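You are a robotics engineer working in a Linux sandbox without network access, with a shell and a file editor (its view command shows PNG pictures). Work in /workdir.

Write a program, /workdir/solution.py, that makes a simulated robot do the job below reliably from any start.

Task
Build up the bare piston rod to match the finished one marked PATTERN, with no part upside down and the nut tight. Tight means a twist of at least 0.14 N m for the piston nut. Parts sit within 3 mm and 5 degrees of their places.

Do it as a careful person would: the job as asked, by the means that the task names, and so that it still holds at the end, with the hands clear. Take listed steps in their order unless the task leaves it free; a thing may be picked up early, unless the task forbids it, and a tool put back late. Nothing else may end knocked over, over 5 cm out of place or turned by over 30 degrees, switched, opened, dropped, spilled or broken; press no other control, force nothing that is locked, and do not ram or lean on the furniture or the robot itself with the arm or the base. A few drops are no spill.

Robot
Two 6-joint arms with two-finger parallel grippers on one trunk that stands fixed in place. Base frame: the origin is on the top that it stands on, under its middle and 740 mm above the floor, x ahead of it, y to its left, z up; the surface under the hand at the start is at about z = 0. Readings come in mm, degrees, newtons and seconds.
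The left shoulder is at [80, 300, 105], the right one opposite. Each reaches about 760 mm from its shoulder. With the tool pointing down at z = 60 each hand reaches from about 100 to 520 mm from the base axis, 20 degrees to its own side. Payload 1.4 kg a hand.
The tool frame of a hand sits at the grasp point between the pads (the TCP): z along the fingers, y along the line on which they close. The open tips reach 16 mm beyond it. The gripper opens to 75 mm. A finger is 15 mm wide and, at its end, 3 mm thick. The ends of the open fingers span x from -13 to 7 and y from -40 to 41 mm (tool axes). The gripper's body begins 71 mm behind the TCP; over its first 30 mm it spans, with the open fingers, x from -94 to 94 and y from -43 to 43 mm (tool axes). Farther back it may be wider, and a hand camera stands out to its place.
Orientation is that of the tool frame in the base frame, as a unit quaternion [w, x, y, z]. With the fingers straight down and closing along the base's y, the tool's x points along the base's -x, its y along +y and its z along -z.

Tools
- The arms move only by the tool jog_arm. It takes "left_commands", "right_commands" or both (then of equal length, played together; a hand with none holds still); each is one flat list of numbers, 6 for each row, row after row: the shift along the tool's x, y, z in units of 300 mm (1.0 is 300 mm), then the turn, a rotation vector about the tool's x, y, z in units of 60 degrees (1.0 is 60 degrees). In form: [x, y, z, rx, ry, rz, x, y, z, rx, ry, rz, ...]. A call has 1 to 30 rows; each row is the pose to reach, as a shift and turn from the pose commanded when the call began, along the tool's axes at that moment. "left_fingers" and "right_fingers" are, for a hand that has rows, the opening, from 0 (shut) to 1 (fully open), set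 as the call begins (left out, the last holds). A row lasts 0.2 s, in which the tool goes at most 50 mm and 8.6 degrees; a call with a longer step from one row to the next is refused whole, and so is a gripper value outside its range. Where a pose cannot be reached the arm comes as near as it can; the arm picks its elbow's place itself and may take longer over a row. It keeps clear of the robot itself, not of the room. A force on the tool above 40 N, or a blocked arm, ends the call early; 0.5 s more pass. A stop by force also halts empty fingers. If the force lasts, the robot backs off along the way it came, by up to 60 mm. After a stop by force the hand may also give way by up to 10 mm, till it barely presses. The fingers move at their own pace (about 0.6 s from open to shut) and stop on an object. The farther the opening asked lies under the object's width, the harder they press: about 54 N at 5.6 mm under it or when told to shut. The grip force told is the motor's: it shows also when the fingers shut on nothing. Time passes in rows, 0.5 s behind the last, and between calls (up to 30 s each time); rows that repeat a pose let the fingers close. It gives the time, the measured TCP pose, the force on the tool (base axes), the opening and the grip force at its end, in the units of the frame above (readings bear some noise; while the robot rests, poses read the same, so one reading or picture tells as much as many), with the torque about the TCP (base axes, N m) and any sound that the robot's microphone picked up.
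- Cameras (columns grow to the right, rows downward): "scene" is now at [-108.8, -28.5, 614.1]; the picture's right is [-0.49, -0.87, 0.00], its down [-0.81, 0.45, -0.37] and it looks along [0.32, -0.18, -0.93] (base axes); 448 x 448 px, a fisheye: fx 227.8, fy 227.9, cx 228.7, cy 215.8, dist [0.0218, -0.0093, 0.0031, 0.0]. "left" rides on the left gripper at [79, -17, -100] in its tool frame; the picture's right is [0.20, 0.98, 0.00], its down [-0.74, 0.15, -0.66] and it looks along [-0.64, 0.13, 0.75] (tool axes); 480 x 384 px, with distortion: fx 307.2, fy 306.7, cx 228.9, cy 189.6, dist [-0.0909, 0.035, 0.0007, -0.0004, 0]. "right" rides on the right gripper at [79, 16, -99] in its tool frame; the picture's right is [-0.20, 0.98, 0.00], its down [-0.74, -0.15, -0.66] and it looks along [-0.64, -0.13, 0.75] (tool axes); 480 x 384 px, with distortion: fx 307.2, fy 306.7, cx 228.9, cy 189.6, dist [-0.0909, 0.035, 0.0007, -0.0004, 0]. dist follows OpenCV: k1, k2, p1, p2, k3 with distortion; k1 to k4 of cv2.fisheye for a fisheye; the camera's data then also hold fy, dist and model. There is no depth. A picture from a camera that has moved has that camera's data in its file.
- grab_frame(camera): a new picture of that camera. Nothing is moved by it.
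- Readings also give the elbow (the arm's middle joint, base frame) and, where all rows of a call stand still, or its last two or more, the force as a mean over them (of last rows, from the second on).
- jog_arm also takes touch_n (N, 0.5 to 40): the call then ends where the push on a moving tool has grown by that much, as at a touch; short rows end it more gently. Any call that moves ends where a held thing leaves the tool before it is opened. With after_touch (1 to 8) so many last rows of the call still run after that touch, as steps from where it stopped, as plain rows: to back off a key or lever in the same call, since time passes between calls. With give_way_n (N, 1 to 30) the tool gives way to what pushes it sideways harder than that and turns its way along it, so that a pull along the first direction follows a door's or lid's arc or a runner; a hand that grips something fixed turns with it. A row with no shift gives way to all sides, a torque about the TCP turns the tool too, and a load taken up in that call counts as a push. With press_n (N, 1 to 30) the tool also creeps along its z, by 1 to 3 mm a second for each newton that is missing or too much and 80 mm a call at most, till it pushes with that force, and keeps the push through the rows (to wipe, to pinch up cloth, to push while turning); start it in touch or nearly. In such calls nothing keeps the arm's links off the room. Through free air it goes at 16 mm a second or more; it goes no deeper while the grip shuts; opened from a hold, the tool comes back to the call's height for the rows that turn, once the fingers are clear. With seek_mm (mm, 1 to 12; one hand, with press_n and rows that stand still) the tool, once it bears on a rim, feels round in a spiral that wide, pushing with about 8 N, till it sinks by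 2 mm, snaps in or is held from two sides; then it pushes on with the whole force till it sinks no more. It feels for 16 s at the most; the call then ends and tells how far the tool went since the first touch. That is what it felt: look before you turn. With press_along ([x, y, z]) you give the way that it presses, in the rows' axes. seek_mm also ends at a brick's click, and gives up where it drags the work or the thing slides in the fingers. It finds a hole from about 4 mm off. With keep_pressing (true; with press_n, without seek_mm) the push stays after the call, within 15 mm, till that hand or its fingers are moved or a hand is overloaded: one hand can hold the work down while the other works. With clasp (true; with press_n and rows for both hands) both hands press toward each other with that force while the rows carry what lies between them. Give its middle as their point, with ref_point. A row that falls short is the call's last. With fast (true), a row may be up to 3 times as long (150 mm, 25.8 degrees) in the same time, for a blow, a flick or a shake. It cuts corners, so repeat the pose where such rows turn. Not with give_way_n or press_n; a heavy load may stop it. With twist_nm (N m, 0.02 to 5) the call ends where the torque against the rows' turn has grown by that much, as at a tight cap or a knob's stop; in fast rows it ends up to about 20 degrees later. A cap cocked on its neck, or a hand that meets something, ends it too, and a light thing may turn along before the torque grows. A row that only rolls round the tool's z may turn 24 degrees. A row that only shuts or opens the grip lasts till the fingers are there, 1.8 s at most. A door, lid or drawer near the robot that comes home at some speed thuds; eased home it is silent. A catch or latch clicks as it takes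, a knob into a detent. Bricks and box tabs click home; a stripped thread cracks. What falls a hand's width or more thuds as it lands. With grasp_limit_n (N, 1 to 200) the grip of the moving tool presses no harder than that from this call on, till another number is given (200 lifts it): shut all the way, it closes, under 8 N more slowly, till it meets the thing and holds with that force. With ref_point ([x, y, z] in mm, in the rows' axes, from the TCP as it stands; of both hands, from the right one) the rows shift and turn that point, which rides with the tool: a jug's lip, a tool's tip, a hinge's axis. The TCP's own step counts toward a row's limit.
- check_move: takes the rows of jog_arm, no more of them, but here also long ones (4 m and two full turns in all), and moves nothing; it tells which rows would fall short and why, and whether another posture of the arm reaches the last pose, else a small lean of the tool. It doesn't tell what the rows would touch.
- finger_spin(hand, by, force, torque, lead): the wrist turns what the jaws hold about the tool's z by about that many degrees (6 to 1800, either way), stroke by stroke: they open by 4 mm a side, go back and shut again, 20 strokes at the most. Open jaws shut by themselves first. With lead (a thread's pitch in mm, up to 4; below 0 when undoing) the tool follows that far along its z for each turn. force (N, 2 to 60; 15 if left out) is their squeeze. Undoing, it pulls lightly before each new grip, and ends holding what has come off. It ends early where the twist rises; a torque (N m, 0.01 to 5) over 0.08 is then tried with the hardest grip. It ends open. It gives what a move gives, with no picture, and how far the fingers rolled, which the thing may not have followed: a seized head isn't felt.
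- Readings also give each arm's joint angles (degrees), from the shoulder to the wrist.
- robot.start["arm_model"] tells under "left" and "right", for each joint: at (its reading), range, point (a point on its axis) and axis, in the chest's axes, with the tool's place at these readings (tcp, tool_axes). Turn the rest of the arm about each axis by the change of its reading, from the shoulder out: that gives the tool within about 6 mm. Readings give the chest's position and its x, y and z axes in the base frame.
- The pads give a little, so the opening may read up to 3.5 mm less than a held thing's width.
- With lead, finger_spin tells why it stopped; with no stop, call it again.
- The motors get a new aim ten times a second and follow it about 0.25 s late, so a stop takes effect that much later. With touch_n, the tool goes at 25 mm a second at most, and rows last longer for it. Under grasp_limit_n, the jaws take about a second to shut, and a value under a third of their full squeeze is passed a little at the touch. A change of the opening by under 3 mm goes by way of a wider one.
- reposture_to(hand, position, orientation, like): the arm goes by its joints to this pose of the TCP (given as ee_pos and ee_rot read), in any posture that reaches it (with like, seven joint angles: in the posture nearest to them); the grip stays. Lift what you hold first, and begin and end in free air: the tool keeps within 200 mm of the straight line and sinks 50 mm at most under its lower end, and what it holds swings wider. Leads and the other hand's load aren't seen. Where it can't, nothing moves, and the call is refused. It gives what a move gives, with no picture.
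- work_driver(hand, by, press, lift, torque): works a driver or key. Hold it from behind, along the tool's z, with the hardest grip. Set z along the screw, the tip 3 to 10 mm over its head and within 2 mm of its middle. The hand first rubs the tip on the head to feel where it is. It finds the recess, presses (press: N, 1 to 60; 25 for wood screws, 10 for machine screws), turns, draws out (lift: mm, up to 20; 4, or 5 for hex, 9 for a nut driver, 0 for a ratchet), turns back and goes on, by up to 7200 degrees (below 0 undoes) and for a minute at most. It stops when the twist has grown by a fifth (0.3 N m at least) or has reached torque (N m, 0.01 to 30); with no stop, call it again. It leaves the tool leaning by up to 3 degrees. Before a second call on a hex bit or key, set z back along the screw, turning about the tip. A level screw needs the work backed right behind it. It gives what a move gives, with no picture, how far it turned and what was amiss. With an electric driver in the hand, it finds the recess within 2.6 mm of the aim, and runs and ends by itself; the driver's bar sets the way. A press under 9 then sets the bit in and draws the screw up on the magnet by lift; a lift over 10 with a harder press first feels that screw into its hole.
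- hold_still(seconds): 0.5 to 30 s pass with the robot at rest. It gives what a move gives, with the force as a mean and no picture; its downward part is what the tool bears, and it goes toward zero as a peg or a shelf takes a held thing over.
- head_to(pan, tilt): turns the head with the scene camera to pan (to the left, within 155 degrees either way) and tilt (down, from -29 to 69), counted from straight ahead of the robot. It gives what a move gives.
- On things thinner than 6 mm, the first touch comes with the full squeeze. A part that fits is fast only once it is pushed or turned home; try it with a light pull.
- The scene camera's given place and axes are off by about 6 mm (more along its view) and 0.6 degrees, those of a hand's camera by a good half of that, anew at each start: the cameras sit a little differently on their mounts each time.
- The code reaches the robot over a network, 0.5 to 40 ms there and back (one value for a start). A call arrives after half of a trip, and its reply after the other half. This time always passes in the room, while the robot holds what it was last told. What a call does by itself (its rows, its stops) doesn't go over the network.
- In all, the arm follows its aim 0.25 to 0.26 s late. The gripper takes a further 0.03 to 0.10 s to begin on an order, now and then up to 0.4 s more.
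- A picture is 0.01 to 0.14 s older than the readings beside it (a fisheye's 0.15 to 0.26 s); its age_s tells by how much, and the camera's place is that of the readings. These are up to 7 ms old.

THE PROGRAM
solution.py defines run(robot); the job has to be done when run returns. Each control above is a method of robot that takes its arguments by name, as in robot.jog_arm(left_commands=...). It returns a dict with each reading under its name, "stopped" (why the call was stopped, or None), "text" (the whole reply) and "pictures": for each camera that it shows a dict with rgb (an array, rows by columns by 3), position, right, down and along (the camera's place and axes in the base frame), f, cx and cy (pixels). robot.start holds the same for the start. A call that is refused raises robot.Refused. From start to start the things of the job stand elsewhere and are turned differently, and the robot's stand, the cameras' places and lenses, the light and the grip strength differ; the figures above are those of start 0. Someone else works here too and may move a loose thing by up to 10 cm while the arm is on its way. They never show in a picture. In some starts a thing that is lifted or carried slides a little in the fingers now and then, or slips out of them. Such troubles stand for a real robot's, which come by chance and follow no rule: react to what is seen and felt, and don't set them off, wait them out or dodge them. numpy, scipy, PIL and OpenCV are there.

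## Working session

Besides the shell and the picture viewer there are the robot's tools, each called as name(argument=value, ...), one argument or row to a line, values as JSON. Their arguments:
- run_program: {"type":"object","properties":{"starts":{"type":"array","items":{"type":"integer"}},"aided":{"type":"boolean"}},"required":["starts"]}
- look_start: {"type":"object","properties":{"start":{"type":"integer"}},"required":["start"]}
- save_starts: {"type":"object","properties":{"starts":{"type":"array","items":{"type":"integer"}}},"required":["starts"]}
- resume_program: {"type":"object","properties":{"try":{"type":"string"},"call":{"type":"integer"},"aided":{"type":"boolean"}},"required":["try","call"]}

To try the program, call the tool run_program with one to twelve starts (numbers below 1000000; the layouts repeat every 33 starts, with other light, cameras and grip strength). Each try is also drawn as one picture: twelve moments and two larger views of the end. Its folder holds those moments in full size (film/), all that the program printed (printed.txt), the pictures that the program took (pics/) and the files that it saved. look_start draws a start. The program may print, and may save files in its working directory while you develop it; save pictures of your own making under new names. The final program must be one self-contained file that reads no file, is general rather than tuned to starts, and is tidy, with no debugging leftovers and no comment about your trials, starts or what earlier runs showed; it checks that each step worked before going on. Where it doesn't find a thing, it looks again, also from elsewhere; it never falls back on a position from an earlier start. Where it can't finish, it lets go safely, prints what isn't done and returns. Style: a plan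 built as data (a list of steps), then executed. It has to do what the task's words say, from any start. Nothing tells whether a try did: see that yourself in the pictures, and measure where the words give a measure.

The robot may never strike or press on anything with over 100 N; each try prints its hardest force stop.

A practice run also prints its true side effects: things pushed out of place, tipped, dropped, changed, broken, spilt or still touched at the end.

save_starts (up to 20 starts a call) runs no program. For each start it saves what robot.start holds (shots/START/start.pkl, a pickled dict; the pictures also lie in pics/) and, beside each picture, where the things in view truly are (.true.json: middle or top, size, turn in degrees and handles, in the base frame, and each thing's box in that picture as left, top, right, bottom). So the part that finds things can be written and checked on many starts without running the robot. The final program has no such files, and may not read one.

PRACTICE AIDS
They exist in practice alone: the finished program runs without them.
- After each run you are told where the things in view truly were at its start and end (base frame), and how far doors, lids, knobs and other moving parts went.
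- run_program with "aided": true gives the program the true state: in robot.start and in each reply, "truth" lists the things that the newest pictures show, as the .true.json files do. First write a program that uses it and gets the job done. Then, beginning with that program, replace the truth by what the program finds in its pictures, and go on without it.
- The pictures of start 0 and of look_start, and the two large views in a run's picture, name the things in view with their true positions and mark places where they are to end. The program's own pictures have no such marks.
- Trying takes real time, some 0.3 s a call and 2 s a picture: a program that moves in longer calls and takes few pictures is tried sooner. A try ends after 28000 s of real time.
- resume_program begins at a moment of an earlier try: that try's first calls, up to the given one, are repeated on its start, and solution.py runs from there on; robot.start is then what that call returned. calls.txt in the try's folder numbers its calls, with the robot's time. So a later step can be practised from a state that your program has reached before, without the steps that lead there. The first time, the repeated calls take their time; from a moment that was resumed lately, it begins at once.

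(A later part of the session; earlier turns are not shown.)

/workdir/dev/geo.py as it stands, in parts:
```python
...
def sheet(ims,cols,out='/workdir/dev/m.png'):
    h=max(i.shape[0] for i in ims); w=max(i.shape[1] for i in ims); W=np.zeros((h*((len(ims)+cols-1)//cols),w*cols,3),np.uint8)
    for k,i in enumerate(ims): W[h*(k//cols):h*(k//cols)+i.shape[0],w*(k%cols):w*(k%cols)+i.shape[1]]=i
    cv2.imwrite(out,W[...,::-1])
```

```bash
cd /workdir && cat src/p2b_stand.py src/p3_arm.py src/p4_motion.py
```

```text
# ------------------------------------------------------------------ the stands

COLLAR_TOP, SHOULDER, THREAD_FOOT, ROD_TOP = 52.0, 142.0, 178.0, 194.0


def stand_shape(step, rod=True):
    shape = Shape(step).box(-40, 40, -50, 50, 0, 9.5).box(-19, -9, -20, 20, 9.5, 41.7).box(9, 19, -20, 20, 9.5, 41.7)
    for x, y in itertools.product((-31, 31), (-41, 41)):
        shape.circle(5, 9.5, x, y)
    shape.solid([(-9, -15), (9, -15), (9, 15), (-9, 15)], 11, 43).solid([(-24, -7), (24, -7), (24, 7), (-24, 7)], 19, 33)
    shape.cylinder(14.8, 43.8, 51.1)
    if rod:
        shape.cylinder(9.9, 51.1, 140).cylinder(6.5, 140, THREAD_FOOT, (False, False))
        shape.cylinder(5.5, THREAD_FOOT, ROD_TOP, (False, True))
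    return shape


class TableMap:
    """A picture laid flat at some height, as colours relative to the table's wood."""

    def __init__(self, view, z, low=(-120, -660), high=(760, 600), step=2.0):
        self.low, self.step = np.array(low, float), step
        x, y = np.meshgrid(*(np.arange(a, b, step) for a, b in zip(low, high)), indexing="ij")
        pixels = view.project(np.dstack([x, y, np.full_like(x, z)]))
        self.shown = view.shows(pixels)
        r, g, b = cv2.split(np.log(sample(view.rgb, pixels).astype(np.float32) + 8))
        layers = np.dstack([(r + g + b) / 3, r - b, g - b])
        wood = self.shown & (r - b > 0.35) & (r - g > 0.1)
        typical = np.median(layers[wood], 0) if wood.any() else np.array([4.8, 0.7, 0.4])
        self.light = layers[..., 0] - typical[0]
        self.grey = np.clip(1 - layers[..., 1] / typical[1], -1, 1) * self.shown
        self.yellow = np.clip((layers[..., 2] - typical[2] - 0.2) / 0.3, 0, 1) * self.shown

    def mean(self, layer, region, size):
        """The mean of a layer around each cell, over the offsets where region(x, y) holds."""
        offsets = np.arange(-round(size / self.step), round(size / self.step) + 1) * self.step
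        kernel = region(*np.meshgrid(offsets, offsets, indexing="ij")).astype(np.float32)
        return cv2.filter2D(layer.astype(np.float32), -1, kernel / kernel.sum())

    def peak(self, score):
        cell = np.unravel_index(score.argmax(), score.shape)
        return float(score[cell]), self.low + self.step * np.array(cell)


def patch(yaw, x0, x1, half_width):
    c, s = np.cos(np.radians(yaw)), np.sin(np.radians(yaw))
    return lambda x, y: (c * x + s * y >= x0) & (c * x + s * y <= x1) & (np.abs(c * y - s * x) <= half_width)


def find_stands(view):
    """Rough poses of the bare stand and of the one with the yellow PATTERN sign."""
    floor, raised = TableMap(view, 10, step=3.0), TableMap(view, 26, step=3.0)
    grey = np.clip(floor.grey, 0, 0.7) / 0.7
    bare, marked = [], []
    for yaw in range(-84, 90, 6):
        plate, core, rim = patch(yaw, -37, 37, 47), patch(yaw, -26, 40, 26), patch(yaw, -54, 54, 64)
        margin = patch(yaw, -43, 43, 53)
        inside = floor.mean(grey * (floor.light < 0.1), lambda x, y: plate(x, y) & ~core(x, y), 70)
        outside = floor.mean(grey, lambda x, y: rim(x, y) & ~margin(x, y), 90)
        clevis = raised.mean(raised.yellow, patch(yaw, -22, 22, 20), 35)
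        sign = raised.mean(raised.yellow, patch(yaw, -58, -36, 46), 80)
        bare.append((*floor.peak((inside - outside) * np.minimum(clevis / 0.15, 1) - sign), yaw))
        marked.append((*floor.peak(sign * np.minimum(inside / 0.2, 1) + 0.3 * (inside - outside)), yaw))
    found = [max(candidates, key=lambda c: c[0]) for candidates in (bare, marked)]
    if min(score for score, _, _ in found) < 0.45:
        raise Trouble("the two stands are not both in view")
    return [shift(*place) @ turn("z", yaw) for _, place, yaw in found]


# ---------------------------------------------------------------- kinematics

UPPER_ARM, FOREARM, WRIST, ELBOW_BEND = 264.0, 252.2, 74.0, 13.77
WRIST_TO_TCP = (44.0, 0.0, 166.4)
FINGER_TIP = 16.0
FULL_OPENING = 75.0


def link_frames(sign, q):
    """Upper arm, forearm, wrist and tool for joint angles (..., 6); sign is 1 on the left."""
    q = np.moveaxis(np.asarray(q, float), -1, 0)
    upper = shift(60, 300 * sign, 105) @ turn("z", -sign * q[0]) @ shift(x=20) @ turn("y", q[1])
    fore = upper @ shift(z=UPPER_ARM) @ turn("y", q[2] - ELBOW_BEND)
    wrist = fore @ shift(z=FOREARM) @ turn("y", q[3] + ELBOW_BEND) @ shift(z=WRIST)
    tool = wrist @ turn("x", -sign * (q[4] - 90)) @ turn("z", -sign * q[5]) @ shift(*WRIST_TO_TCP)
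    return upper, fore, wrist, tool


def joint_angles(sign, T):
    """The inverse of link_frames' tool pose; NaN where it is too far."""
    w = T[..., :3, 3] - T[..., :3, :3] @ WRIST_TO_TCP - [60, 300 * sign, 105]
    base = np.arctan2(w[..., 1], w[..., 0])
    R = turn("z", -np.degrees(base)) @ T
    lean = (np.arctan2(R[..., 0, 2], R[..., 2, 2]) + 0.8) % (2 * np.pi) - 0.8
    out = np.hypot(w[..., 0], w[..., 1]) - 20 - WRIST * np.sin(lean)
    high = w[..., 2] - WRIST * np.cos(lean)
    cos = (out ** 2 + high ** 2 - UPPER_ARM ** 2 - FOREARM ** 2) / (2 * UPPER_ARM * FOREARM)
    bend = np.arccos(np.where(np.abs(cos) < 0.96, cos, np.nan))
    shoulder = np.arctan2(out, high) - np.arctan2(FOREARM * np.sin(bend), UPPER_ARM + FOREARM * np.cos(bend))
    q = np.stack([-sign * base, shoulder, bend, lean - shoulder - bend,
                  sign * np.arcsin(np.clip(R[..., 1, 2], -1, 1)), -sign * np.arctan2(R[..., 1, 0], R[..., 1, 1])], -1)
    return np.degrees(q) + [0, 0, ELBOW_BEND, -ELBOW_BEND, 90, 0]


def hand_balls(sign, gap):
    """Balls (x, y, z, radius) that cover a hand, in its tool frame."""
    finger = [(0, 1, 12, 4), (-2, 2, 4, 6), (-6, 3, -6, 9), (-5, 5, -22, 11), (-22, 4, -20, 10), (-6, 9, -42, 13),
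              (-26, 8, -40, 12), (-44, 7, -40, 11), (-64, 8, -52, 11)]
    balls = [(x, s * (gap / 2 + y), z, r) for x, y, z, r in finger for s in (-1, 1)]
    balls += [(x, y, -71, 15) for x in (-7, -27, -47, -67, -87) for y in (-44, -22, 0, 22, 44)]
    balls += [(-44, 0, z, 32) for z in (-105, -140, -175)] + [(-90, 0, -97, 16)]
    balls += [(x, -sign * x / 5, -124 + x / 10, 9) for x in (0, 20, 40, 60)] + [(83, -17 * sign, -111, 21)]
    return np.array(balls, float)


def arm_balls(sign, q, gap, load=()):
    """Centres (..., n, 3) and radii of the balls on an arm; the upper arm's come first."""
    upper = [(0, 0, z, 40) for z in (50, 100, 150, 200)] + [(0, 0, UPPER_ARM, 58)]
    fore = [(-55, 0, z, 36) for z in (60, 110, 160)] + [(-35, 0, 210, 36), (0, 0, FOREARM, 42)]
    wrist = [(-72, 0, 5, 42), (-30, 0, -35, 36)]
    hand = np.vstack([hand_balls(sign, gap), np.reshape(load, (-1, 4))])
    groups = [np.array(g, float) for g in (upper, fore, wrist, hand)]
    centres = [g[:, :3] @ np.swapaxes(T[..., :3, :3], -1, -2) + T[..., None, :3, 3]
               for g, T in zip(groups, link_frames(sign, q))]
    return np.concatenate(centres, -2), np.concatenate([g[:, 3] for g in groups])


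# ------------------------------------------------------------ room and motion

MM_PER_DEGREE = np.array([6.5, 6.5, 5.0, 4.0, 3.0, 2.0])
TRANSIT_MARGIN = 28.0


def block(pose, x=0.0, half=(0, 0), radius=0.0, z=(0, 0)):
    """An upright obstacle: a rectangle, `x` ahead of `pose`, widened by `radius`."""
    return [*apply(pose, [x, 0, 0])[:2], np.radians(heading(pose)), *half, radius, *z]


def distances(blocks, centres, radii):
    """From each ball (..., n) to each block (last axis)."""
    x, y, yaw, hx, hy, radius, z0, z1 = np.transpose(blocks)
    dx, dy, z = centres[..., :1] - x, centres[..., 1:2] - y, centres[..., 2:]
    u, v = np.abs(dx * np.cos(yaw) + dy * np.sin(yaw)) - hx, np.abs(dy * np.cos(yaw) - dx * np.sin(yaw)) - hy
    flat = np.hypot(u.clip(0), v.clip(0)) + np.maximum(u, v).clip(None, 0) - radius
    high = np.maximum(z0 - z, z - z1)
    return np.hypot(flat.clip(0), high.clip(0)) + np.maximum(flat, high).clip(None, 0) - radii[:, None]


def ball_gap(centres, radii, others, other_radii):
    apart = np.sqrt(np.maximum((centres ** 2).sum(-1)[..., None] + (others ** 2).sum(-1)[..., None, :]
                               - 2 * centres @ np.swapaxes(others, -1, -2), 0))
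    return (apart - radii[:, None] - other_radii).min((-1, -2))


class Room:
    """What is known of the table: the two stands, the loose parts and those on the rod."""

    def __init__(self, stand, pattern):
        self.stand, self.pattern = stand, pattern
        self.loose = {}
        self.seated = []

    def blocks(self, without=()):
        stand, pattern, post = self.stand, self.pattern, np.eye(4)
        found = [block(stand, half=(40, 50), z=(0, 10)), block(stand, half=(24, 20), z=(0, 44)),
                 block(pattern, -6, (46, 52), z=(0, 36)), block(pattern, radius=27, z=(0, 90)),
                 block(pattern, radius=23, z=(0, 169)), block(pattern, radius=13, z=(0, 197)),
                 block(pattern, 455, (300, 900), z=(0, 80)), block(pattern, 540, (300, 900), z=(0, 260)),
                 block(post, radius=26, z=(0, 720)), block(post, half=(30, 30), z=(0, 45)), block(post, radius=50, z=(0, 14))]
        for y in (300, -300):
            found += [block(shift(60, y), half=(36, 100), z=(0, 20)), block(shift(60, y), radius=46, z=(0, 135))]
        if "table" not in without:
            found.append(block(post, half=(2000, 2000), z=(-500, 0)))
        if "rod" not in without:
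            found += [block(stand, radius=10, z=(0, SHOULDER)), block(stand, radius=7, z=(0, ROD_TOP))]
            found += [block(stand, radius=p.radius, z=(p.seat, p.seat + p.height)) for p in self.seated]
        return np.array(found + [p.block(pose) for p, pose in self.loose.items() if p not in without])


class Arm:
    """One arm: what its readings truly mean, where it can go, and how it gets there."""

    def __init__(self, rig, side):
        self.rig, self.side = rig, side
        self.sign = 1 if side == "left" else -1
        self.limits = np.delete(rig.robot.start["arm_model"][side]["range"], 2, 0).T
        self.mount = inv(self.read_pose) @ View(rig.robot.start["pictures"][side]).given_pose
        self.errors = np.zeros(6)
        self.load = np.zeros((0, 4))

    def reading(self, name):
        return self.rig.state[f"{self.side}_{name}"]

    @property
    def other(self):
        return self.rig.arms[SIDES[1 - SIDES.index(self.side)]]

    @property
    def gap(self):
        return self.reading("finger_gap")

    @property
    def read_pose(self):
        T = shift(*self.reading("ee_pos"))
        T[:3, :3] = Rotation.from_quat(np.roll(self.reading("ee_rot"), -1)).as_matrix()
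        return T

    @property
    def read_joints(self):
        return np.delete(self.reading("joint angles"), 2)

    def joint_errors(self, q):
        return self.errors + 0 * q

    @property
    def joints(self):
        return self.read_joints + self.joint_errors(self.read_joints)

    @property
    def pose(self):
        return self.tool_at(self.joints) @ inv(self.tool_at(self.read_joints)) @ self.read_pose

    def tool_at(self, q):
        return link_frames(self.sign, q)[3]

    def as_read(self, q):
        return q - self.joint_errors(q - self.joint_errors(q))

    def joints_for(self, poses):
        return joint_angles(self.sign, poses)

    def slack(self, q):
        """Degrees left before the nearest joint stop; negative where the pose is out of reach."""
        q = self.as_read(q)
        return np.nan_to_num(np.minimum(q - self.limits[0], self.limits[1] - q), nan=-90).min(-1)

    def clearance(self, q, gap=None, without=(), load=None):
        """The least distance between this arm, at joint angles (n, 6), and anything else."""
        centres, radii = arm_balls(self.sign, np.nan_to_num(q), self.gap if gap is None else gap,
                                   self.load if load is None else load)
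        least = distances(self.rig.room.blocks(without), centres[:, 5:], radii[5:]).min((1, 2))
        least = np.minimum(least, ball_gap(centres[:, 12:], radii[12:], centres[:, :4], radii[:4]) + 5)
        if "other arm" not in without:
            other = self.other
            least = np.minimum(least, ball_gap(centres, radii, *arm_balls(other.sign, other.joints, other.gap, other.load)))
        return least

    def route(self, goal):
        """Joint angles to pass on the way to `goal`: the shortest way that keeps well clear."""
        start, rng = self.joints, np.random.default_rng(0)
        along = np.r_[np.zeros(120), np.ones(120), rng.random(260)][:, None]
        nodes = start + along * (goal - start) + rng.normal(size=(500, 6)) * rng.uniform(15, 170, (500, 1)) / MM_PER_DEGREE
        nodes = nodes[self.slack(nodes) > 3]
        floor = min(*self.clearance(np.array([start, goal])), 12.0) - 2
        room = self.clearance(nodes)
        nodes = nodes[room > floor + 6][np.argsort(-np.minimum(room[room > floor + 6], TRANSIT_MARGIN), kind="stable")]
        nodes = np.vstack([start, goal, rng.permutation(nodes[:220])[:130]])
        lengths = np.linalg.norm((nodes[:, None] - nodes) * MM_PER_DEGREE, axis=2)
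        costs, tested = lengths + 40, set()
        for _ in range(400):
            total, before = dijkstra(costs, indices=0, return_predecessors=True)
            if total[1] > 1e6:
                break
            way = [1]
            while way[0] != 0:
                way.insert(0, before[way[0]])
            untested = [leg for leg in zip(way, way[1:]) if leg not in tested]
            if not untested:
                return nodes[way[1:]]
            for i, j in untested:
                room = self.clearance(np.linspace(nodes[i], nodes[j], 3 + int(lengths[i, j] / 14)))
                pinch = np.mean((1 - room / TRANSIT_MARGIN).clip(0) ** 2)
                costs[i, j] = costs[j, i] = costs[i, j] + 12 * pinch * lengths[i, j] + 1e7 * (room.min() < floor)
                tested |= {(i, j), (j, i)}
        raise Trouble(f"the {self.side} arm finds no clear way")

    def jog(self, poses, fingers=None, **options):
        """Run through true poses, one for each row; gives the reason if the robot stopped early."""
        read = self.tool_at(self.as_read(self.joints_for(np.asarray(poses))))
        if np.isnan(read).any():
            raise Trouble(f"the {self.side} hand cannot reach that far")
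        for first in range(0, len(read), 30):
            rows = to_vector(inv(self.read_pose) @ read[first:first + 30]) / [300, 300, 300, 60, 60, 60]
            if self.send(rows, fingers, **options):
                break
        return self.rig.state["stopped"]

    def send(self, rows, fingers=None, **options):
        options[f"{self.side}_commands"] = np.ravel(rows).tolist()
        if fingers is not None:
            options[f"{self.side}_fingers"] = float(np.clip(fingers / FULL_OPENING, 0, 1))
        return self.rig.call("jog_arm", **options)["stopped"]

    def travel(self, pose, fingers=None):
        """Go to a pose by a clear way."""
        goal = self.joints_for(pose)
        if self.slack(goal) < 0:
            raise Trouble(f"the {self.side} hand cannot reach that pose")
        if fingers is not None and abs(fingers - self.gap) > 3:
            self.set_fingers(fingers)
        pace = 30.0 if len(self.load) else 42.0
        way, here = [], self.joints
        for there in self.route(goal):
            fine = self.tool_at(np.linspace(here, there, 21))
            steps = to_vector(inv(fine[:-1]) @ fine[1:])
            size = 20 * max(np.linalg.norm(steps[:, :3], axis=1).max() / pace, np.linalg.norm(steps[:, 3:], axis=1).max() / 7)
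            speeds = np.ones(int(size) + 2)
            speeds[[0, -1]] = 0.5
            way += [here + (there - here) * share for share in np.cumsum(speeds) / speeds.sum()]
            here = there
        stopped = self.jog(self.tool_at(np.array(way)))
        if stopped:
            raise Trouble(f"the {self.side} arm was stopped on its way: {stopped}")

    def set_fingers(self, opening, **options):
        self.send(np.zeros((1, 6)), opening, **options)

    def look(self):
        view = View(self.rig.picture(self.side), self.pose @ self.mount)
        return view


class Rig:
    """The robot with its latest readings."""

    def __init__(self, robot):
        self.robot, self.state = robot, robot.start
        self.arms = {side: Arm(self, side) for side in SIDES}
        self.room = None

    def call(self, control, **arguments):
        try:
            self.state = getattr(self.robot, control)(**arguments)
        except self.robot.Refused as refusal:
            raise Trouble(f"the robot refused a move: {refusal}") from refusal
        return self.state

    def picture(self, camera):
        return self.robot.grab_frame(camera=camera)["pictures"][camera]
```

```bash
cd /workdir && cat dev/env.py dev/collect1.py dev/t5.py dev/t4.py dev/mont.py
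```

```text
import pickle,glob,sys,json,time,os
sys.path.insert(0,'/workdir/dev')
for f in sorted(glob.glob('/workdir/src/p*.py')): exec(compile(open(f).read(),f,'exec'))
from geo import draw,sheet
np.set_printoptions(precision=2,suppress=True,linewidth=200)
import pickle,time
class P0:
    def __init__(s,t): s.t=t
    def block(s,pose): return block(pose,radius=s.t['size'][0]/2,z=(0,s.t['size'][2]))
def viewpoints(arm,target,rng,n,dist=(200,330),elev=(20,80)):
    az=rng.uniform(-180,180,n); pitch=rng.uniform(-15,60,n); roll=rng.uniform(-25,25,n); d=rng.uniform(*dist,n)
    R=aim(az,pitch)@turn('z',roll); C=R@arm.mount
    look=unit(C[:,:3,2]-0.2*C[:,:3,1])
    T=R.copy(); T[:,:3,3]=target-look*d[:,None]-C[:,:3,3]
    q=arm.joints_for(T); ok=(arm.slack(q)>4)&(look[:,2]<-np.sin(np.radians(elev[0])))
    T,q=T[ok],q[ok]; ok=arm.clearance(q)>40
    return T[ok],q[ok]
def park(arm): return shift(230,arm.sign*420,250)@aim(arm.sign*35,35)
def run(robot):
    rig=Rig(robot); log=[]; rng=np.random.default_rng(int(abs(robot.start['left_ee_pos'][0]*10+robot.start['head pan, tilt'][0]*100)))
    def snap(cam,tag):
        g=robot.grab_frame(camera=cam); log.append(dict(tag=tag,cam=cam,pic=g['pictures'][cam],truth=g.get('truth'),r={k:v for k,v in rig.state.items() if k not in('pictures','text','truth','arm_model')})); return g
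    try:
        rig.call('head_to',pan=0,tilt=62); g=snap('scene','first'); v=View(g['pictures']['scene'])
        a,b=find_stands(v); a=fit_edges([v],stand_shape(4),a,(10,10,.1,.1,.1,6),(2,1.5,1.5)).pose
        rig.room=Room(a,b); print(to_vector(a),to_vector(b))
        for arm in rig.arms.values():
            print('clear',arm.clearance(arm.joints[None])); t=time.time(); arm.travel(park(arm)); print(time.time()-t,arm.reading('force'))
        g=snap('scene','parked')
        things={t['name']:t for t in robot.start['truth']+g['truth']}
        for t in things.values(): rig.room.loose[P0(t)]=shift(*t['centre'][:2])
        for arm in rig.arms.values():
            T,q=viewpoints(arm,a[:3,3]+[0,0,50],rng,4000); pick=[0]
            for _ in range(11): pick.append(int(np.min([np.linalg.norm((q-q[i])*[1,1,1,1,1,.5],axis=1) for i in pick],0).argmax()))
            jobs=[(T[i],q[i],'stand') for i in pick]
            for n,t in list(things.items())+[('pattern',dict(centre=b[:3,3]+[0,0,90]))]:
                if (t['centre'][1]>0)==(arm.sign>0) or (n=='pattern' and arm.sign>0):
                    T,q=viewpoints(arm,np.array(t['centre']),rng,1500,(260,300) if n=='pattern' else (190,240),(15 if n=='pattern' else 45,80))
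                    jobs+=[(T[i],q[i],n) for i in range(min(len(T),1 if n=='pattern' else 2))]
            while jobs:
                T,q,tag=jobs.pop(int(np.argmin([np.linalg.norm((j[1]-arm.joints)*MM_PER_DEGREE) for j in jobs])))
                try: arm.travel(T)
                except Trouble as e: print(e)
                e=to_vector(inv(T)@arm.pose)
                if np.abs(e).max()>4: print(tag,q.round(),e.round(1),arm.reading('force'))
                snap(arm.side,tag)
            arm.travel(park(arm))
    finally:
        pickle.dump(dict(start=robot.start,log=log),open('log.pkl','wb'))
import sys; sys.path.insert(0,'dev')
from geo import *; from lib0 import *; from kin import Kin
from scipy.optimize import least_squares
np.set_printoptions(precision=2)
L=pickle.load(open('runs/006_start1/log.pkl','rb')); D=L['log']; P=pickle.load(open('dev/poses6b.pkl','rb'))
K={s:Kin(L['start'],s) for s in('left','right')}
obs=[]
for i,T in P:
    l=D[i]; s=l['cam']; q=np.array(l['r'][s+'_joint angles'])[[0,1,3,4,5,6]]; Tr=frame(q2R(l['r'][s+'_ee_rot']),l['r'][s+'_ee_pos']); v=View(l['pic'])
    p,R=K[s].fk(q); print(s,untwist(inv(Tr)@frame(R,p)),untwist(inv(Tr)@v.T))
    obs.append((s,q,Tr,v.T,T))
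def f(x,show=False):
    F=frame(Rz(x[2]),[x[0],x[1],0]); r=[]
    for s,q,Tr,Tc,T in obs:
        o=x[3:15] if s=='left' else x[15:27]
        p,R=K[s].fk(q); p2,R2=K[s].fk(q+o[:6]); C=frame(R2,p2)@inv(frame(R,p))@Tc@twist(o[6:])
        e=untwist(inv(F@frame(p=[0,0,80]))@C@T@frame(p=[0,0,80]))
        if show: print(s,e)
        r+=list(e/[1,1,1,.3,.3,.3])
    for o in(x[3:15],x[15:27]): r+=list(o/np.r_[[3]*6,[3]*3,[.4]*3])
    return np.array(r)
r=least_squares(f,np.r_[335,10,np.zeros(25)]); f(r.x,True); print(r.x[:3],r.x[3:15],r.x[15:],sep='\n')
import sys; sys.path.insert(0,'dev')
from geo import *; from lib0 import *
from t3 import fixture,D
np.set_printoptions(precision=2)
poses=[(i,T.copy()) for i,T in pickle.load(open('dev/poses6.pkl','rb')) if i not in(11,27,9,3,19,24,8)]
for i,T in poses: T[:3,3]*=50/45
d=np.array([40,50,9,31,41,5,9.4,19,20,41,15,42,50,10,141,7,179,6,195.])
V={i:View(D[i]['pic']) for i,_ in poses}
def bundle(make,d,poses,V,fixed={},reaches=(5,4,3,2,2,1.5,1.5,1.5),pp=1e-3):
  d=d.copy()
  for reach in reaches:
    S=make(d); Sd=[make(d+0.01*e) for e in np.eye(len(d))]; N=len(d)+6*len(poses); rows=[]; offs=[]; ws=[]
    for k,(i,T) in enumerate(poses):
        v=V[i]; eye=inv(T)[:3,3]; P,Dr,I=S.all_edges(eye); uv,n=image_edges(v,T,P,Dr); ok=~S.hides(eye,P)&usable(v,uv)
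        P,uv,n=P[ok],uv[ok],n[ok]; off,w=search(v,uv,n,reach); J=np.zeros((len(P),N))
        for j,s in enumerate(Sd): J[:,j]=((v.project(apply(T,s.all_edges(eye)[0][ok]))-uv)*n).sum(1)/0.01
        for j,e in enumerate(np.eye(6)): J[:,len(d)+6*k+j]=((v.project(apply(T@twist(0.01*e),P))-uv)*n).sum(1)/0.01
        rows.append(J); offs.append(off); ws.append(w)
    J=np.vstack(rows); off=np.concatenate(offs); w=np.concatenate(ws); x=np.zeros(N); L=np.eye(N)*pp
    for j in fixed: L[j,j]=1e9
    for sc in(reach,reach/2,reach/3):
        W=w/(1+((off-J@x)/sc)**2)**2; x=np.linalg.solve(J.T@(J*W[:,None])+L,J.T@(W*off))
    d+=x[:len(d)]; poses=[(i,T@twist(x[len(d)+6*k:len(d)+6*k+6])) for k,(i,T) in enumerate(poses)]
  print(d,np.median(np.abs(off-J@x)))
  return d,poses
if __name__=='__main__':
  for sel in (lambda i:i<16,lambda i:i>=16,lambda i:True):
    d1,p1=bundle(fixture,d,[p for p in poses if sel(p[0])],V,fixed=[1])
  for i,T in p1: print(i,untwist(V[i].T@T))
  pickle.dump(p1,open('dev/poses6b.pkl','wb'))
  S=fixture(d1); ims=[]
  for i,T in p1:
    if i in(5,10,13,26):
        P,Dr,I=S.edges(inv(T)[:3,3]); uv,n=image_edges(V[i],T,P,Dr); c=int(uv[:,0].mean()); ims.append(draw(V[i],[(uv,(255,0,0))],4,(c-60,0,c+60,350)))
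  sheet(ims,4)
import sys,glob,os
from PIL import Image, ImageDraw
def mont(files,out,cols=3,scale=1.0,crop=None):
    ims=[Image.open(f).convert('RGB') for f in files]
    if crop: ims=[i.crop(crop) for i in ims]
    w=int(max(i.width for i in ims)*scale); h=int(max(i.height for i in ims)*scale)
    W=Image.new('RGB',(w*cols,h*((len(ims)+cols-1)//cols)))
    for k,(f,i) in enumerate(zip(files,ims)):
        i=i.resize((int(i.width*scale),int(i.height*scale)),Image.LANCZOS)
        ImageDraw.Draw(i).text((3,3),'/'.join(f.split('/')[-3::2]),fill=(255,255,0))
        W.paste(i,(w*(k%cols),h*(k//cols)))
    W.save(out)
if __name__=='__main__':
    mont(sys.argv[3:],'dev/m.png',int(sys.argv[1]),float(sys.argv[2]))
```

```bash
cd /workdir && cat dev/t3.py; sed -n 110,143p dev/geo.py; cat runs/008_start12/printed.txt runs/008_start12/calls.txt | head -60; python3 -c "
import pickle
L=pickle.load(open('runs/008_start12/log.pkl','rb'))
print([ (l['tag'],l['cam']) for l in L['log']])
print(L['log'][5]['r']); print(L['log'][5]['truth']); print({k:v for k,v in L['log'][5]['pic'].items() if k!='rgb'})
print(L['start']['arm_model'])
print(L['start']['text'])
"
```

```text
import sys; sys.path.insert(0,'dev')
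from geo import *; from lib0 import *
D=pickle.load(open('runs/006_start1/log.pkl','rb'))['log']
def fixture(d):
    a,b,t,ba,bb,br,c1,c2,e,h,cr,z0,z1,r1,z2,r2,z3,r3,z4=d
    s=Shape().box(-a,a,-b,b,0,t,24).box(-c2,-c1,-e,e,t,h,8).box(c1,c2,-e,e,t,h,8)
    for x in(-ba,ba):
        for y in(-bb,bb): s.circle(br,t,x,y,n=12)
    s.solid([(-8,-14),(8,-14),(8,14),(-8,14)],10,38).solid([(-22,-6),(22,-6),(22,6),(-22,6)],17,30)
    return s.cylinder(cr,z0,z1,n=30).cylinder(r1,z1,z2,(1,1),n=40).cylinder(r2,z2,z3,(0,0),n=30).cylinder(r3,z3,z4,(0,1),n=12)
d0=np.array([36,45,8,28,37,4.5,8.5,17,18,37,14,38,46,10,135,7,174,6,190.])
if __name__=='__main__':
  S=fixture(d0); ims=[]; out=[]
  for i,l in enumerate(D):
    if l['tag']: continue
    v=View(l['pic']); T=inv(v.T)@frame(p=[322,20,10])
    P,Dr,I=S.edges(inv(T)[:3,3]); best=None
    for roll in (-6,-3,0,3,6):
      for sc in (-12,0,12):
        T1=frame(Rz(roll),[0,0,sc])@T
        uv,n=image_edges(v,T1,P,Dr); dd,s=shift_search(v,uv,n,45)
        if best is None or s>best[0]: best=(s,turn_by_pixels(v,T1,uv.mean(0),dd))
    T,info=refine(v,S,best[1])
    print(i,l['cam'],round(best[0],2),round(info['good'],2),untwist(v.T@T),np.round(np.median(np.abs(info['res'])),2)); out.append((i,T))
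    if i in(1,7,10,11,17,22,26,27): ims.append(draw(v,[(info['uv'],(255,0,0))],2,(120,0,360,384)))
  sheet(ims,4); pickle.dump(out,open('dev/poses6.pkl','wb'))
        if -reach<=u<view.w+reach and -reach<=v<view.h+reach: S+=O[k,v+reach:v+3*reach+1,u+reach:u+3*reach+1]
    j=np.unravel_index(S.argmax(),S.shape)
    return np.array([j[1]-reach,j[0]-reach],float),S.max()/max(len(uv),1)
def turn_by_pixels(view,T,uv,d):
    a,b=view.rays(np.array([uv,uv+d])); return frame(Rot.from_rotvec(np.cross(a,b)).as_matrix())@T
def usable(view,uv):
    ok=(uv[:,0]>3)&(uv[:,0]<view.w-4)&(uv[:,1]>3)&(uv[:,1]<view.h-4)
    if hasattr(view,'mask'):
        q=np.clip(np.round(uv).astype(int),0,[view.w-1,view.h-1]); ok&=~view.mask[q[:,1],q[:,0]]
    return ok
def refine(view,shape,T,reaches=(5,4,3,2,1.5,1.5),prior=(30,30,30,8,8,8)):
    T0=T
    for reach in reaches:
        P,D,I=shape.edges(inv(T)[:3,3]); uv,n=image_edges(view,T,P,D); ok=usable(view,uv); P,uv,n=P[ok],uv[ok],n[ok]
        off,w=search(view,uv,n,reach)
        J=np.stack([((view.project(apply(T@twist(0.01*e),P))-uv)*n).sum(1)/0.01 for e in np.eye(6)],1)
        x=np.zeros(6); x0=untwist(inv(T0)@T); L=np.diag(1/np.array(prior,float)**2)
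        for sc in (reach,reach/2,reach/3):
            W=w/(1+((off-J@x)/sc)**2)**2
            x=np.linalg.solve(J.T@(J*W[:,None])+L,J.T@(W*off)-L@x0)
        T=T@twist(x)
    res=off-J@x
    return T,dict(good=float(np.mean(w*(np.abs(res)<0.8))),n=len(w),uv=uv,nrm=n,res=res,w=w,P=P,H=J.T@(J*W[:,None]))
def draw(view,items,scale=3,box=None):
    im=cv2.resize(view.rgb,None,fx=scale,fy=scale,interpolation=cv2.INTER_CUBIC)
    for uv,col in items:
        for u,v in uv:
            if abs(u)<2000 and abs(v)<2000: cv2.circle(im,(int(round(((u+.5)*scale-.5)*16)),int(round(((v+.5)*scale-.5)*16))),16,col,-1,cv2.LINE_AA,4)
    if box is not None: im=im[box[1]*scale:box[3]*scale,box[0]*scale:box[2]*scale]
    return im
def sheet(ims,cols,out='/workdir/dev/m.png'):
    h=max(i.shape[0] for i in ims); w=max(i.shape[1] for i in ims); W=np.zeros((h*((len(ims)+cols-1)//cols),w*cols,3),np.uint8)
    for k,i in enumerate(ims): W[h*(k//cols):h*(k//cols)+i.shape[0],w*(k%cols):w*(k%cols)+i.shape[1]]=i
    cv2.imwrite(out,W[...,::-1])
[ 3.95010603e+02  7.18015189e+01  1.38758773e-03 -2.95752142e-02
 -5.64271641e-03  3.41959164e-01] [636. 237.   0.   0.   0.   6.]
clear [101.62245967]
3.748073101043701 [1.1, -0.9, 1.8]
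clear [102.95883882]
3.2032864093780518 [1.0, 0.0, 1.2]
1 1.2 s head_to
2 1.2 s grab_frame
3 4.3 s jog_arm
4 6.6 s jog_arm
5 6.7 s grab_frame
6 10.0 s jog_arm
7 10.0 s grab_frame
8 12.2 s jog_arm
9 12.2 s grab_frame
10 14.6 s jog_arm
11 14.6 s grab_frame
12 16.6 s jog_arm
13 16.6 s grab_frame
14 18.0 s jog_arm
15 18.0 s grab_frame
16 20.6 s jog_arm
17 20.6 s grab_frame
18 23.4 s jog_arm
19 23.4 s grab_frame
20 24.6 s jog_arm
21 24.6 s grab_frame
22 27.8 s jog_arm
23 27.8 s grab_frame
24 29.4 s jog_arm
25 29.4 s grab_frame
26 31.4 s jog_arm
27 31.4 s grab_frame
28 33.8 s jog_arm
29 33.8 s grab_frame
30 38.1 s jog_arm
31 38.2 s grab_frame
32 40.2 s jog_arm
33 40.2 s grab_frame
34 42.8 s jog_arm
35 42.8 s grab_frame
36 45.0 s jog_arm
37 45.0 s grab_frame
38 47.8 s jog_arm
39 47.8 s grab_frame
40 51.2 s jog_arm
41 54.4 s jog_arm
42 54.5 s grab_frame
43 55.8 s jog_arm
44 55.8 s grab_frame
45 59.8 s jog_arm
46 59.8 s grab_frame
47 61.6 s jog_arm
48 61.6 s grab_frame
49 62.8 s jog_arm
50 62.8 s grab_frame
51 64.2 s jog_arm
52 64.2 s grab_frame
53 66.2 s jog_arm
54 66.2 s grab_frame
[('first', 'scene'), ('parked', 'scene'), ('stand', 'left'), ('stand', 'left'), ('stand', 'left'), ('cylinder gland', 'left'), ('stand', 'left'), ('cylinder gland', 'left'), ('stand', 'left'), ('stand', 'left'), ('stand', 'left'), ('stand', 'left'), ('stand', 'left'), ('banded piston', 'left'), ('banded piston', 'left'), ('pattern', 'left'), ('stand', 'left'), ('stand', 'left'), ('stand', 'left'), ('stop tube', 'right'), ('stop tube', 'right'), ('stand', 'right'), ('stand', 'right'), ('stand', 'right'), ('cushion ring', 'right'), ('stand', 'right'), ('cushion ring', 'right'), ('stand', 'right'), ('stand', 'right'), ('stand', 'right'), ('stand', 'right'), ('stand', 'right'), ('stand', 'right'), ('stand',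 'right'), ('stand', 'right')]
{'stopped': None, 'clock': 16.6, 'left_ee_pos': [254.3, 156.8, 102.1], 'left_ee_rot': [0.096, 0.072, 0.993, -0.004], 'left_force': [1.0, 0.4, -0.6], 'left_torque': [-0.02, 0.0, -0.01], 'left_finger_gap': 75.0, 'left_grasp_force': 0.2, 'left_joint angles': [35.4, -6.9, 0.0, 115.4, 61.9, 95.3, 26.6], 'left_elbow': [51.2, 307.1, 367.0], 'right_ee_pos': [228.8, -421.2, 248.6], 'right_ee_rot': [0.286, 0.285, 0.91, -0.092], 'right_force': [0.0, 1.2, 0.5], 'right_torque': [0.01, 0.01, -0.02], 'right_finger_gap': 75.0, 'right_grasp_force': 0.1, 'right_joint angles': [-35.8, -28.8, 0.0, 100.3, 73.5, 89.6, -0.9], 'right_elbow': [-27.1, -236.9, 335.8], "left joints allow a turn about the tool's z of": [160.0, -90.0], 'chest position': [0.0, 0.1, 105.3], 'chest axes': [[1.0, 0.0, 0.0], [0.0, 1.0, 0.0], [0.0, 0.0, 1.0]], 'head pan, tilt': [0.1, 62.0]}
[{'name': 'cylinder gland', 'centre': [297.0, 157.0, 18.0], 'size': [54.0, 54.0, 36.0], 'yaw': -59.0, 'tilt': 180, 'foot_top_z': [0.0, 36.0]}, {'name': 'stop tube', 'centre': [259.0, -207.0, 15.0], 'size': [34.0, 34.0, 30.0], 'yaw': -66.0, 'tilt': 0, 'foot_top_z': [0.0, 30.0]}, {'name': 'banded piston', 'centre': [514.0, 194.0, 13.0], 'size': [46.0, 46.0, 26.0], 'yaw': 51.0, 'tilt': 0, 'foot_top_z': [0.0, 26.0]}, {'name': 'cushion ring', 'centre': [367.0, -46.0, 6.0], 'size': [26.0, 26.0, 12.0], 'yaw': -21.0, 'tilt': 0, 'foot_top_z': [0.0, 12.0]}, {'name': 'piston nut', 'centre': [448.0, -92.0, 9.0], 'size': [19.0, 22.0, 18.0], 'yaw': -10.0, 'tilt': 0, 'foot_top_z': [0.0, 18.0]}]
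{'position': array([157. , 152.6, 185. ]), 'right': array([-0.055 ,  0.998 , -0.0319]), 'down': array([0.6153, 0.0591, 0.786 ]), 'along': array([ 0.7864,  0.0236, -0.6173]), 'f': 307.2, 'cx': 228.9, 'cy': 189.6, 'fy': 306.7, 'dist': array([-0.0909,  0.035 ,  0.0007, -0.0004,  0.    ]), 'model': 'radial', 'age_s': 0.054}
{'left': {'at': [0.22, 24.95, 0.0, 72.21, 82.85, 89.94, 0.4], 'range': [[-148.0, 173.0], [-88.0, 118.0], [0.0, 0.0], [2.0, 175.0], [-88.0, 88.0], [2.0, 178.0], [-118.0, 118.0]], 'point': [[60.0, 300.0, -40.9], [80.0, 299.9, 0.0], [80.0, 299.9, 0.0], [191.3, 299.5, 239.4], [441.9, 298.5, 268.4], [481.4, 298.4, 194.4], [441.9, 298.5, 159.1]], 'axis': [[0.0, 0.0, -1.0], [0.0038, 1.0, 0.0], [0.0, 0.0, 0.0], [0.0038, 1.0, 0.0], [0.0038, 1.0, 0.0], [1.0, -0.0038, -0.0001], [0.0001, 0.001, 1.0]], 'slides': [False, False, False, False, False, False, False], 'tcp': [397.9, 298.3, 28.1], 'tool_axes': [[-1.0, -0.0031, 0.0001], [-0.0031, 1.0, -0.001], [-0.0001, -0.001, -1.0]]}, 'right': {'at': [0.22, 24.94, 0.0, 72.74, 82.15, 89.89, 0.33], 'range': [[-148.0, 173.0], [-88.0, 118.0], [0.0, 0.0], [2.0, 175.0], [-88.0, 88.0], [2.0, 178.0], [-118.0, 118.0]], 'point': [[60.0, -300.0, -40.9], [80.0, -299.9, 0.0], [80.0, -299.9, 0.0], [191.3, -299.5, 239.4], [442.1, -298.5, 266.2], [481.9, -298.4, 192.3], [442.5, -298.5, 156.9]], 'axis': [[0.0, 0.0, 1.0], [-0.0038, 1.0, 0.0], [0.0, 0.0, 0.0], [-0.0038, 1.0, 0.0], [-0.0038, 1.0, 0.0], [-1.0, -0.0038, -0.0032], [0.0032, 0.0019, -1.0]], 'slides': [False, False, False, False, False, False, False], 'tcp': [398.9, -298.1, 25.7], 'tool_axes': [[-1.0, 0.0019, -0.0032], [0.0019, 1.0, 0.0019], [0.0032, 0.0019, -1.0]]}}
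clock: 0.0
left_ee_pos: [397.8, 298.3, 133.1]
left_ee_rot: [0.0, -0.002, 1.0, -0.001]
left_force: [-0.6, 0.3, 0.5]
left_torque: [-0.01, 0.01, -0.01]
left_finger_gap: 75.0
left_grasp_force: 0.2
left_joint angles: [0.2, 24.9, 0.0, 72.2, 82.8, 89.9, 0.4]
left_elbow: [190.9, 298.9, 344.2]
right_ee_pos: [398.9, -298.0, 130.8]
right_ee_rot: [0.002, 0.001, 1.0, 0.001]
right_force: [-0.3, 0.1, 0.3]
right_torque: [0.0, 0.01, 0.01]
right_finger_gap: 75.0
right_grasp_force: 0.0
right_joint angles: [0.2, 24.9, 0.0, 72.7, 82.1, 89.9, 0.3]
right_elbow: [191.0, -299.0, 343.9]
chest position: [0.0, 0.1, 105.3]
chest axes: [[1.0, 0.0, 0.0], [0.0, 1.0, 0.0], [0.0, 0.0, 1.0]]
head pan, tilt: [-8.1, 49.4]
```

View /workdir/runs/008_start12/film.png

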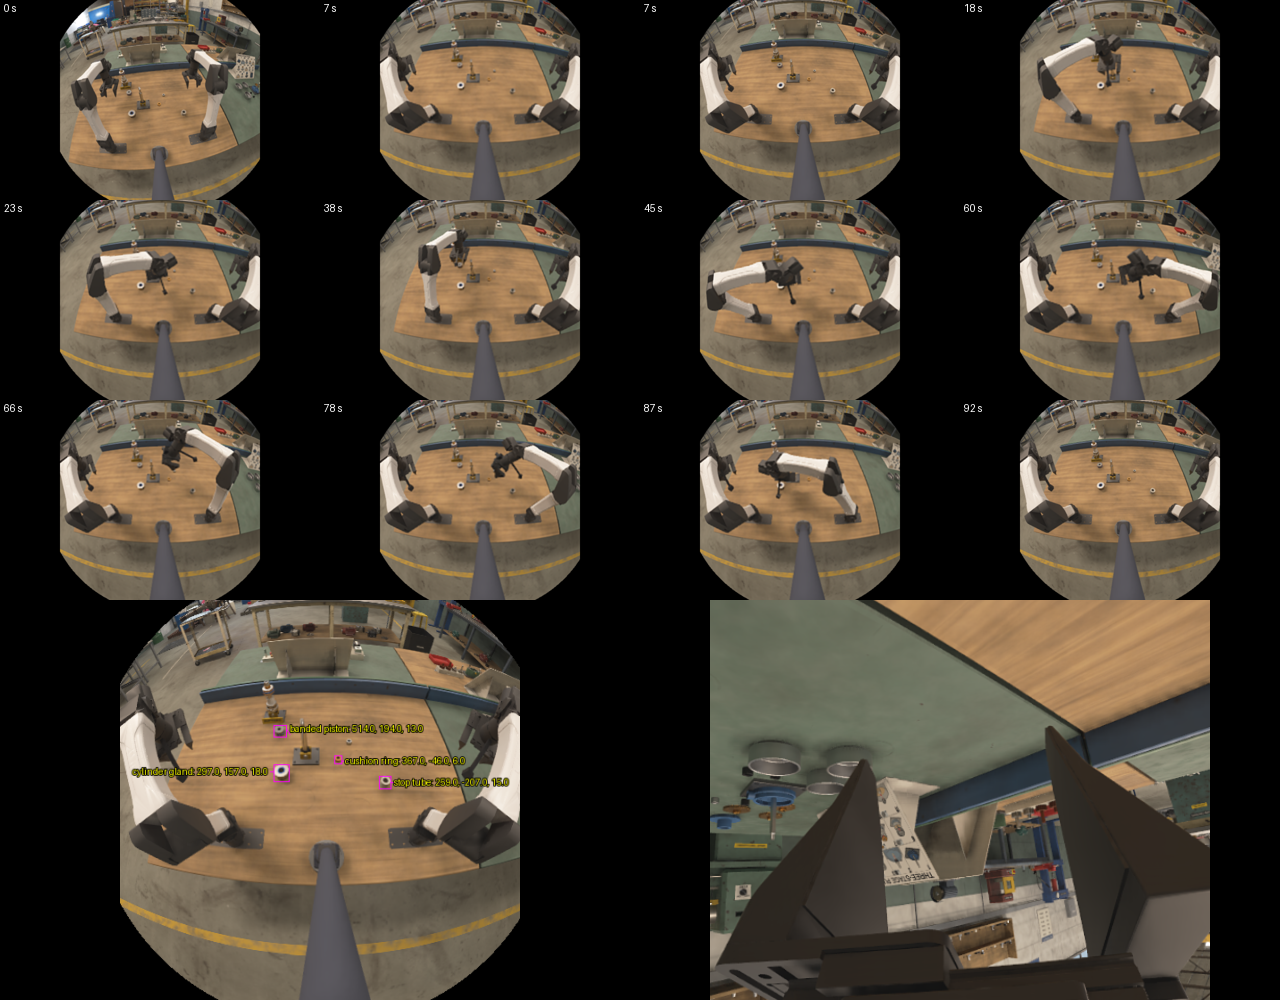

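```bash
cd /workdir && cat > dev/t11.py <<'EOF'
exec(open('/workdir/dev/env.py').read())
ims=[]
for f in sorted(glob.glob('runs/00[78]_*/log.pkl')):
    L=pickle.load(open(f,'rb'))
    for l in L['log']:
        if l['tag']=='pattern':
            im=l['pic']['rgb'][::-1,::-1].copy(); cv2.putText(im,f[9:-8],(5,20),0,.6,(255,255,0),2); ims.append(im)
sheet(ims,4)
EOF
python3 dev/t11.py
```

```text
(no output)
```

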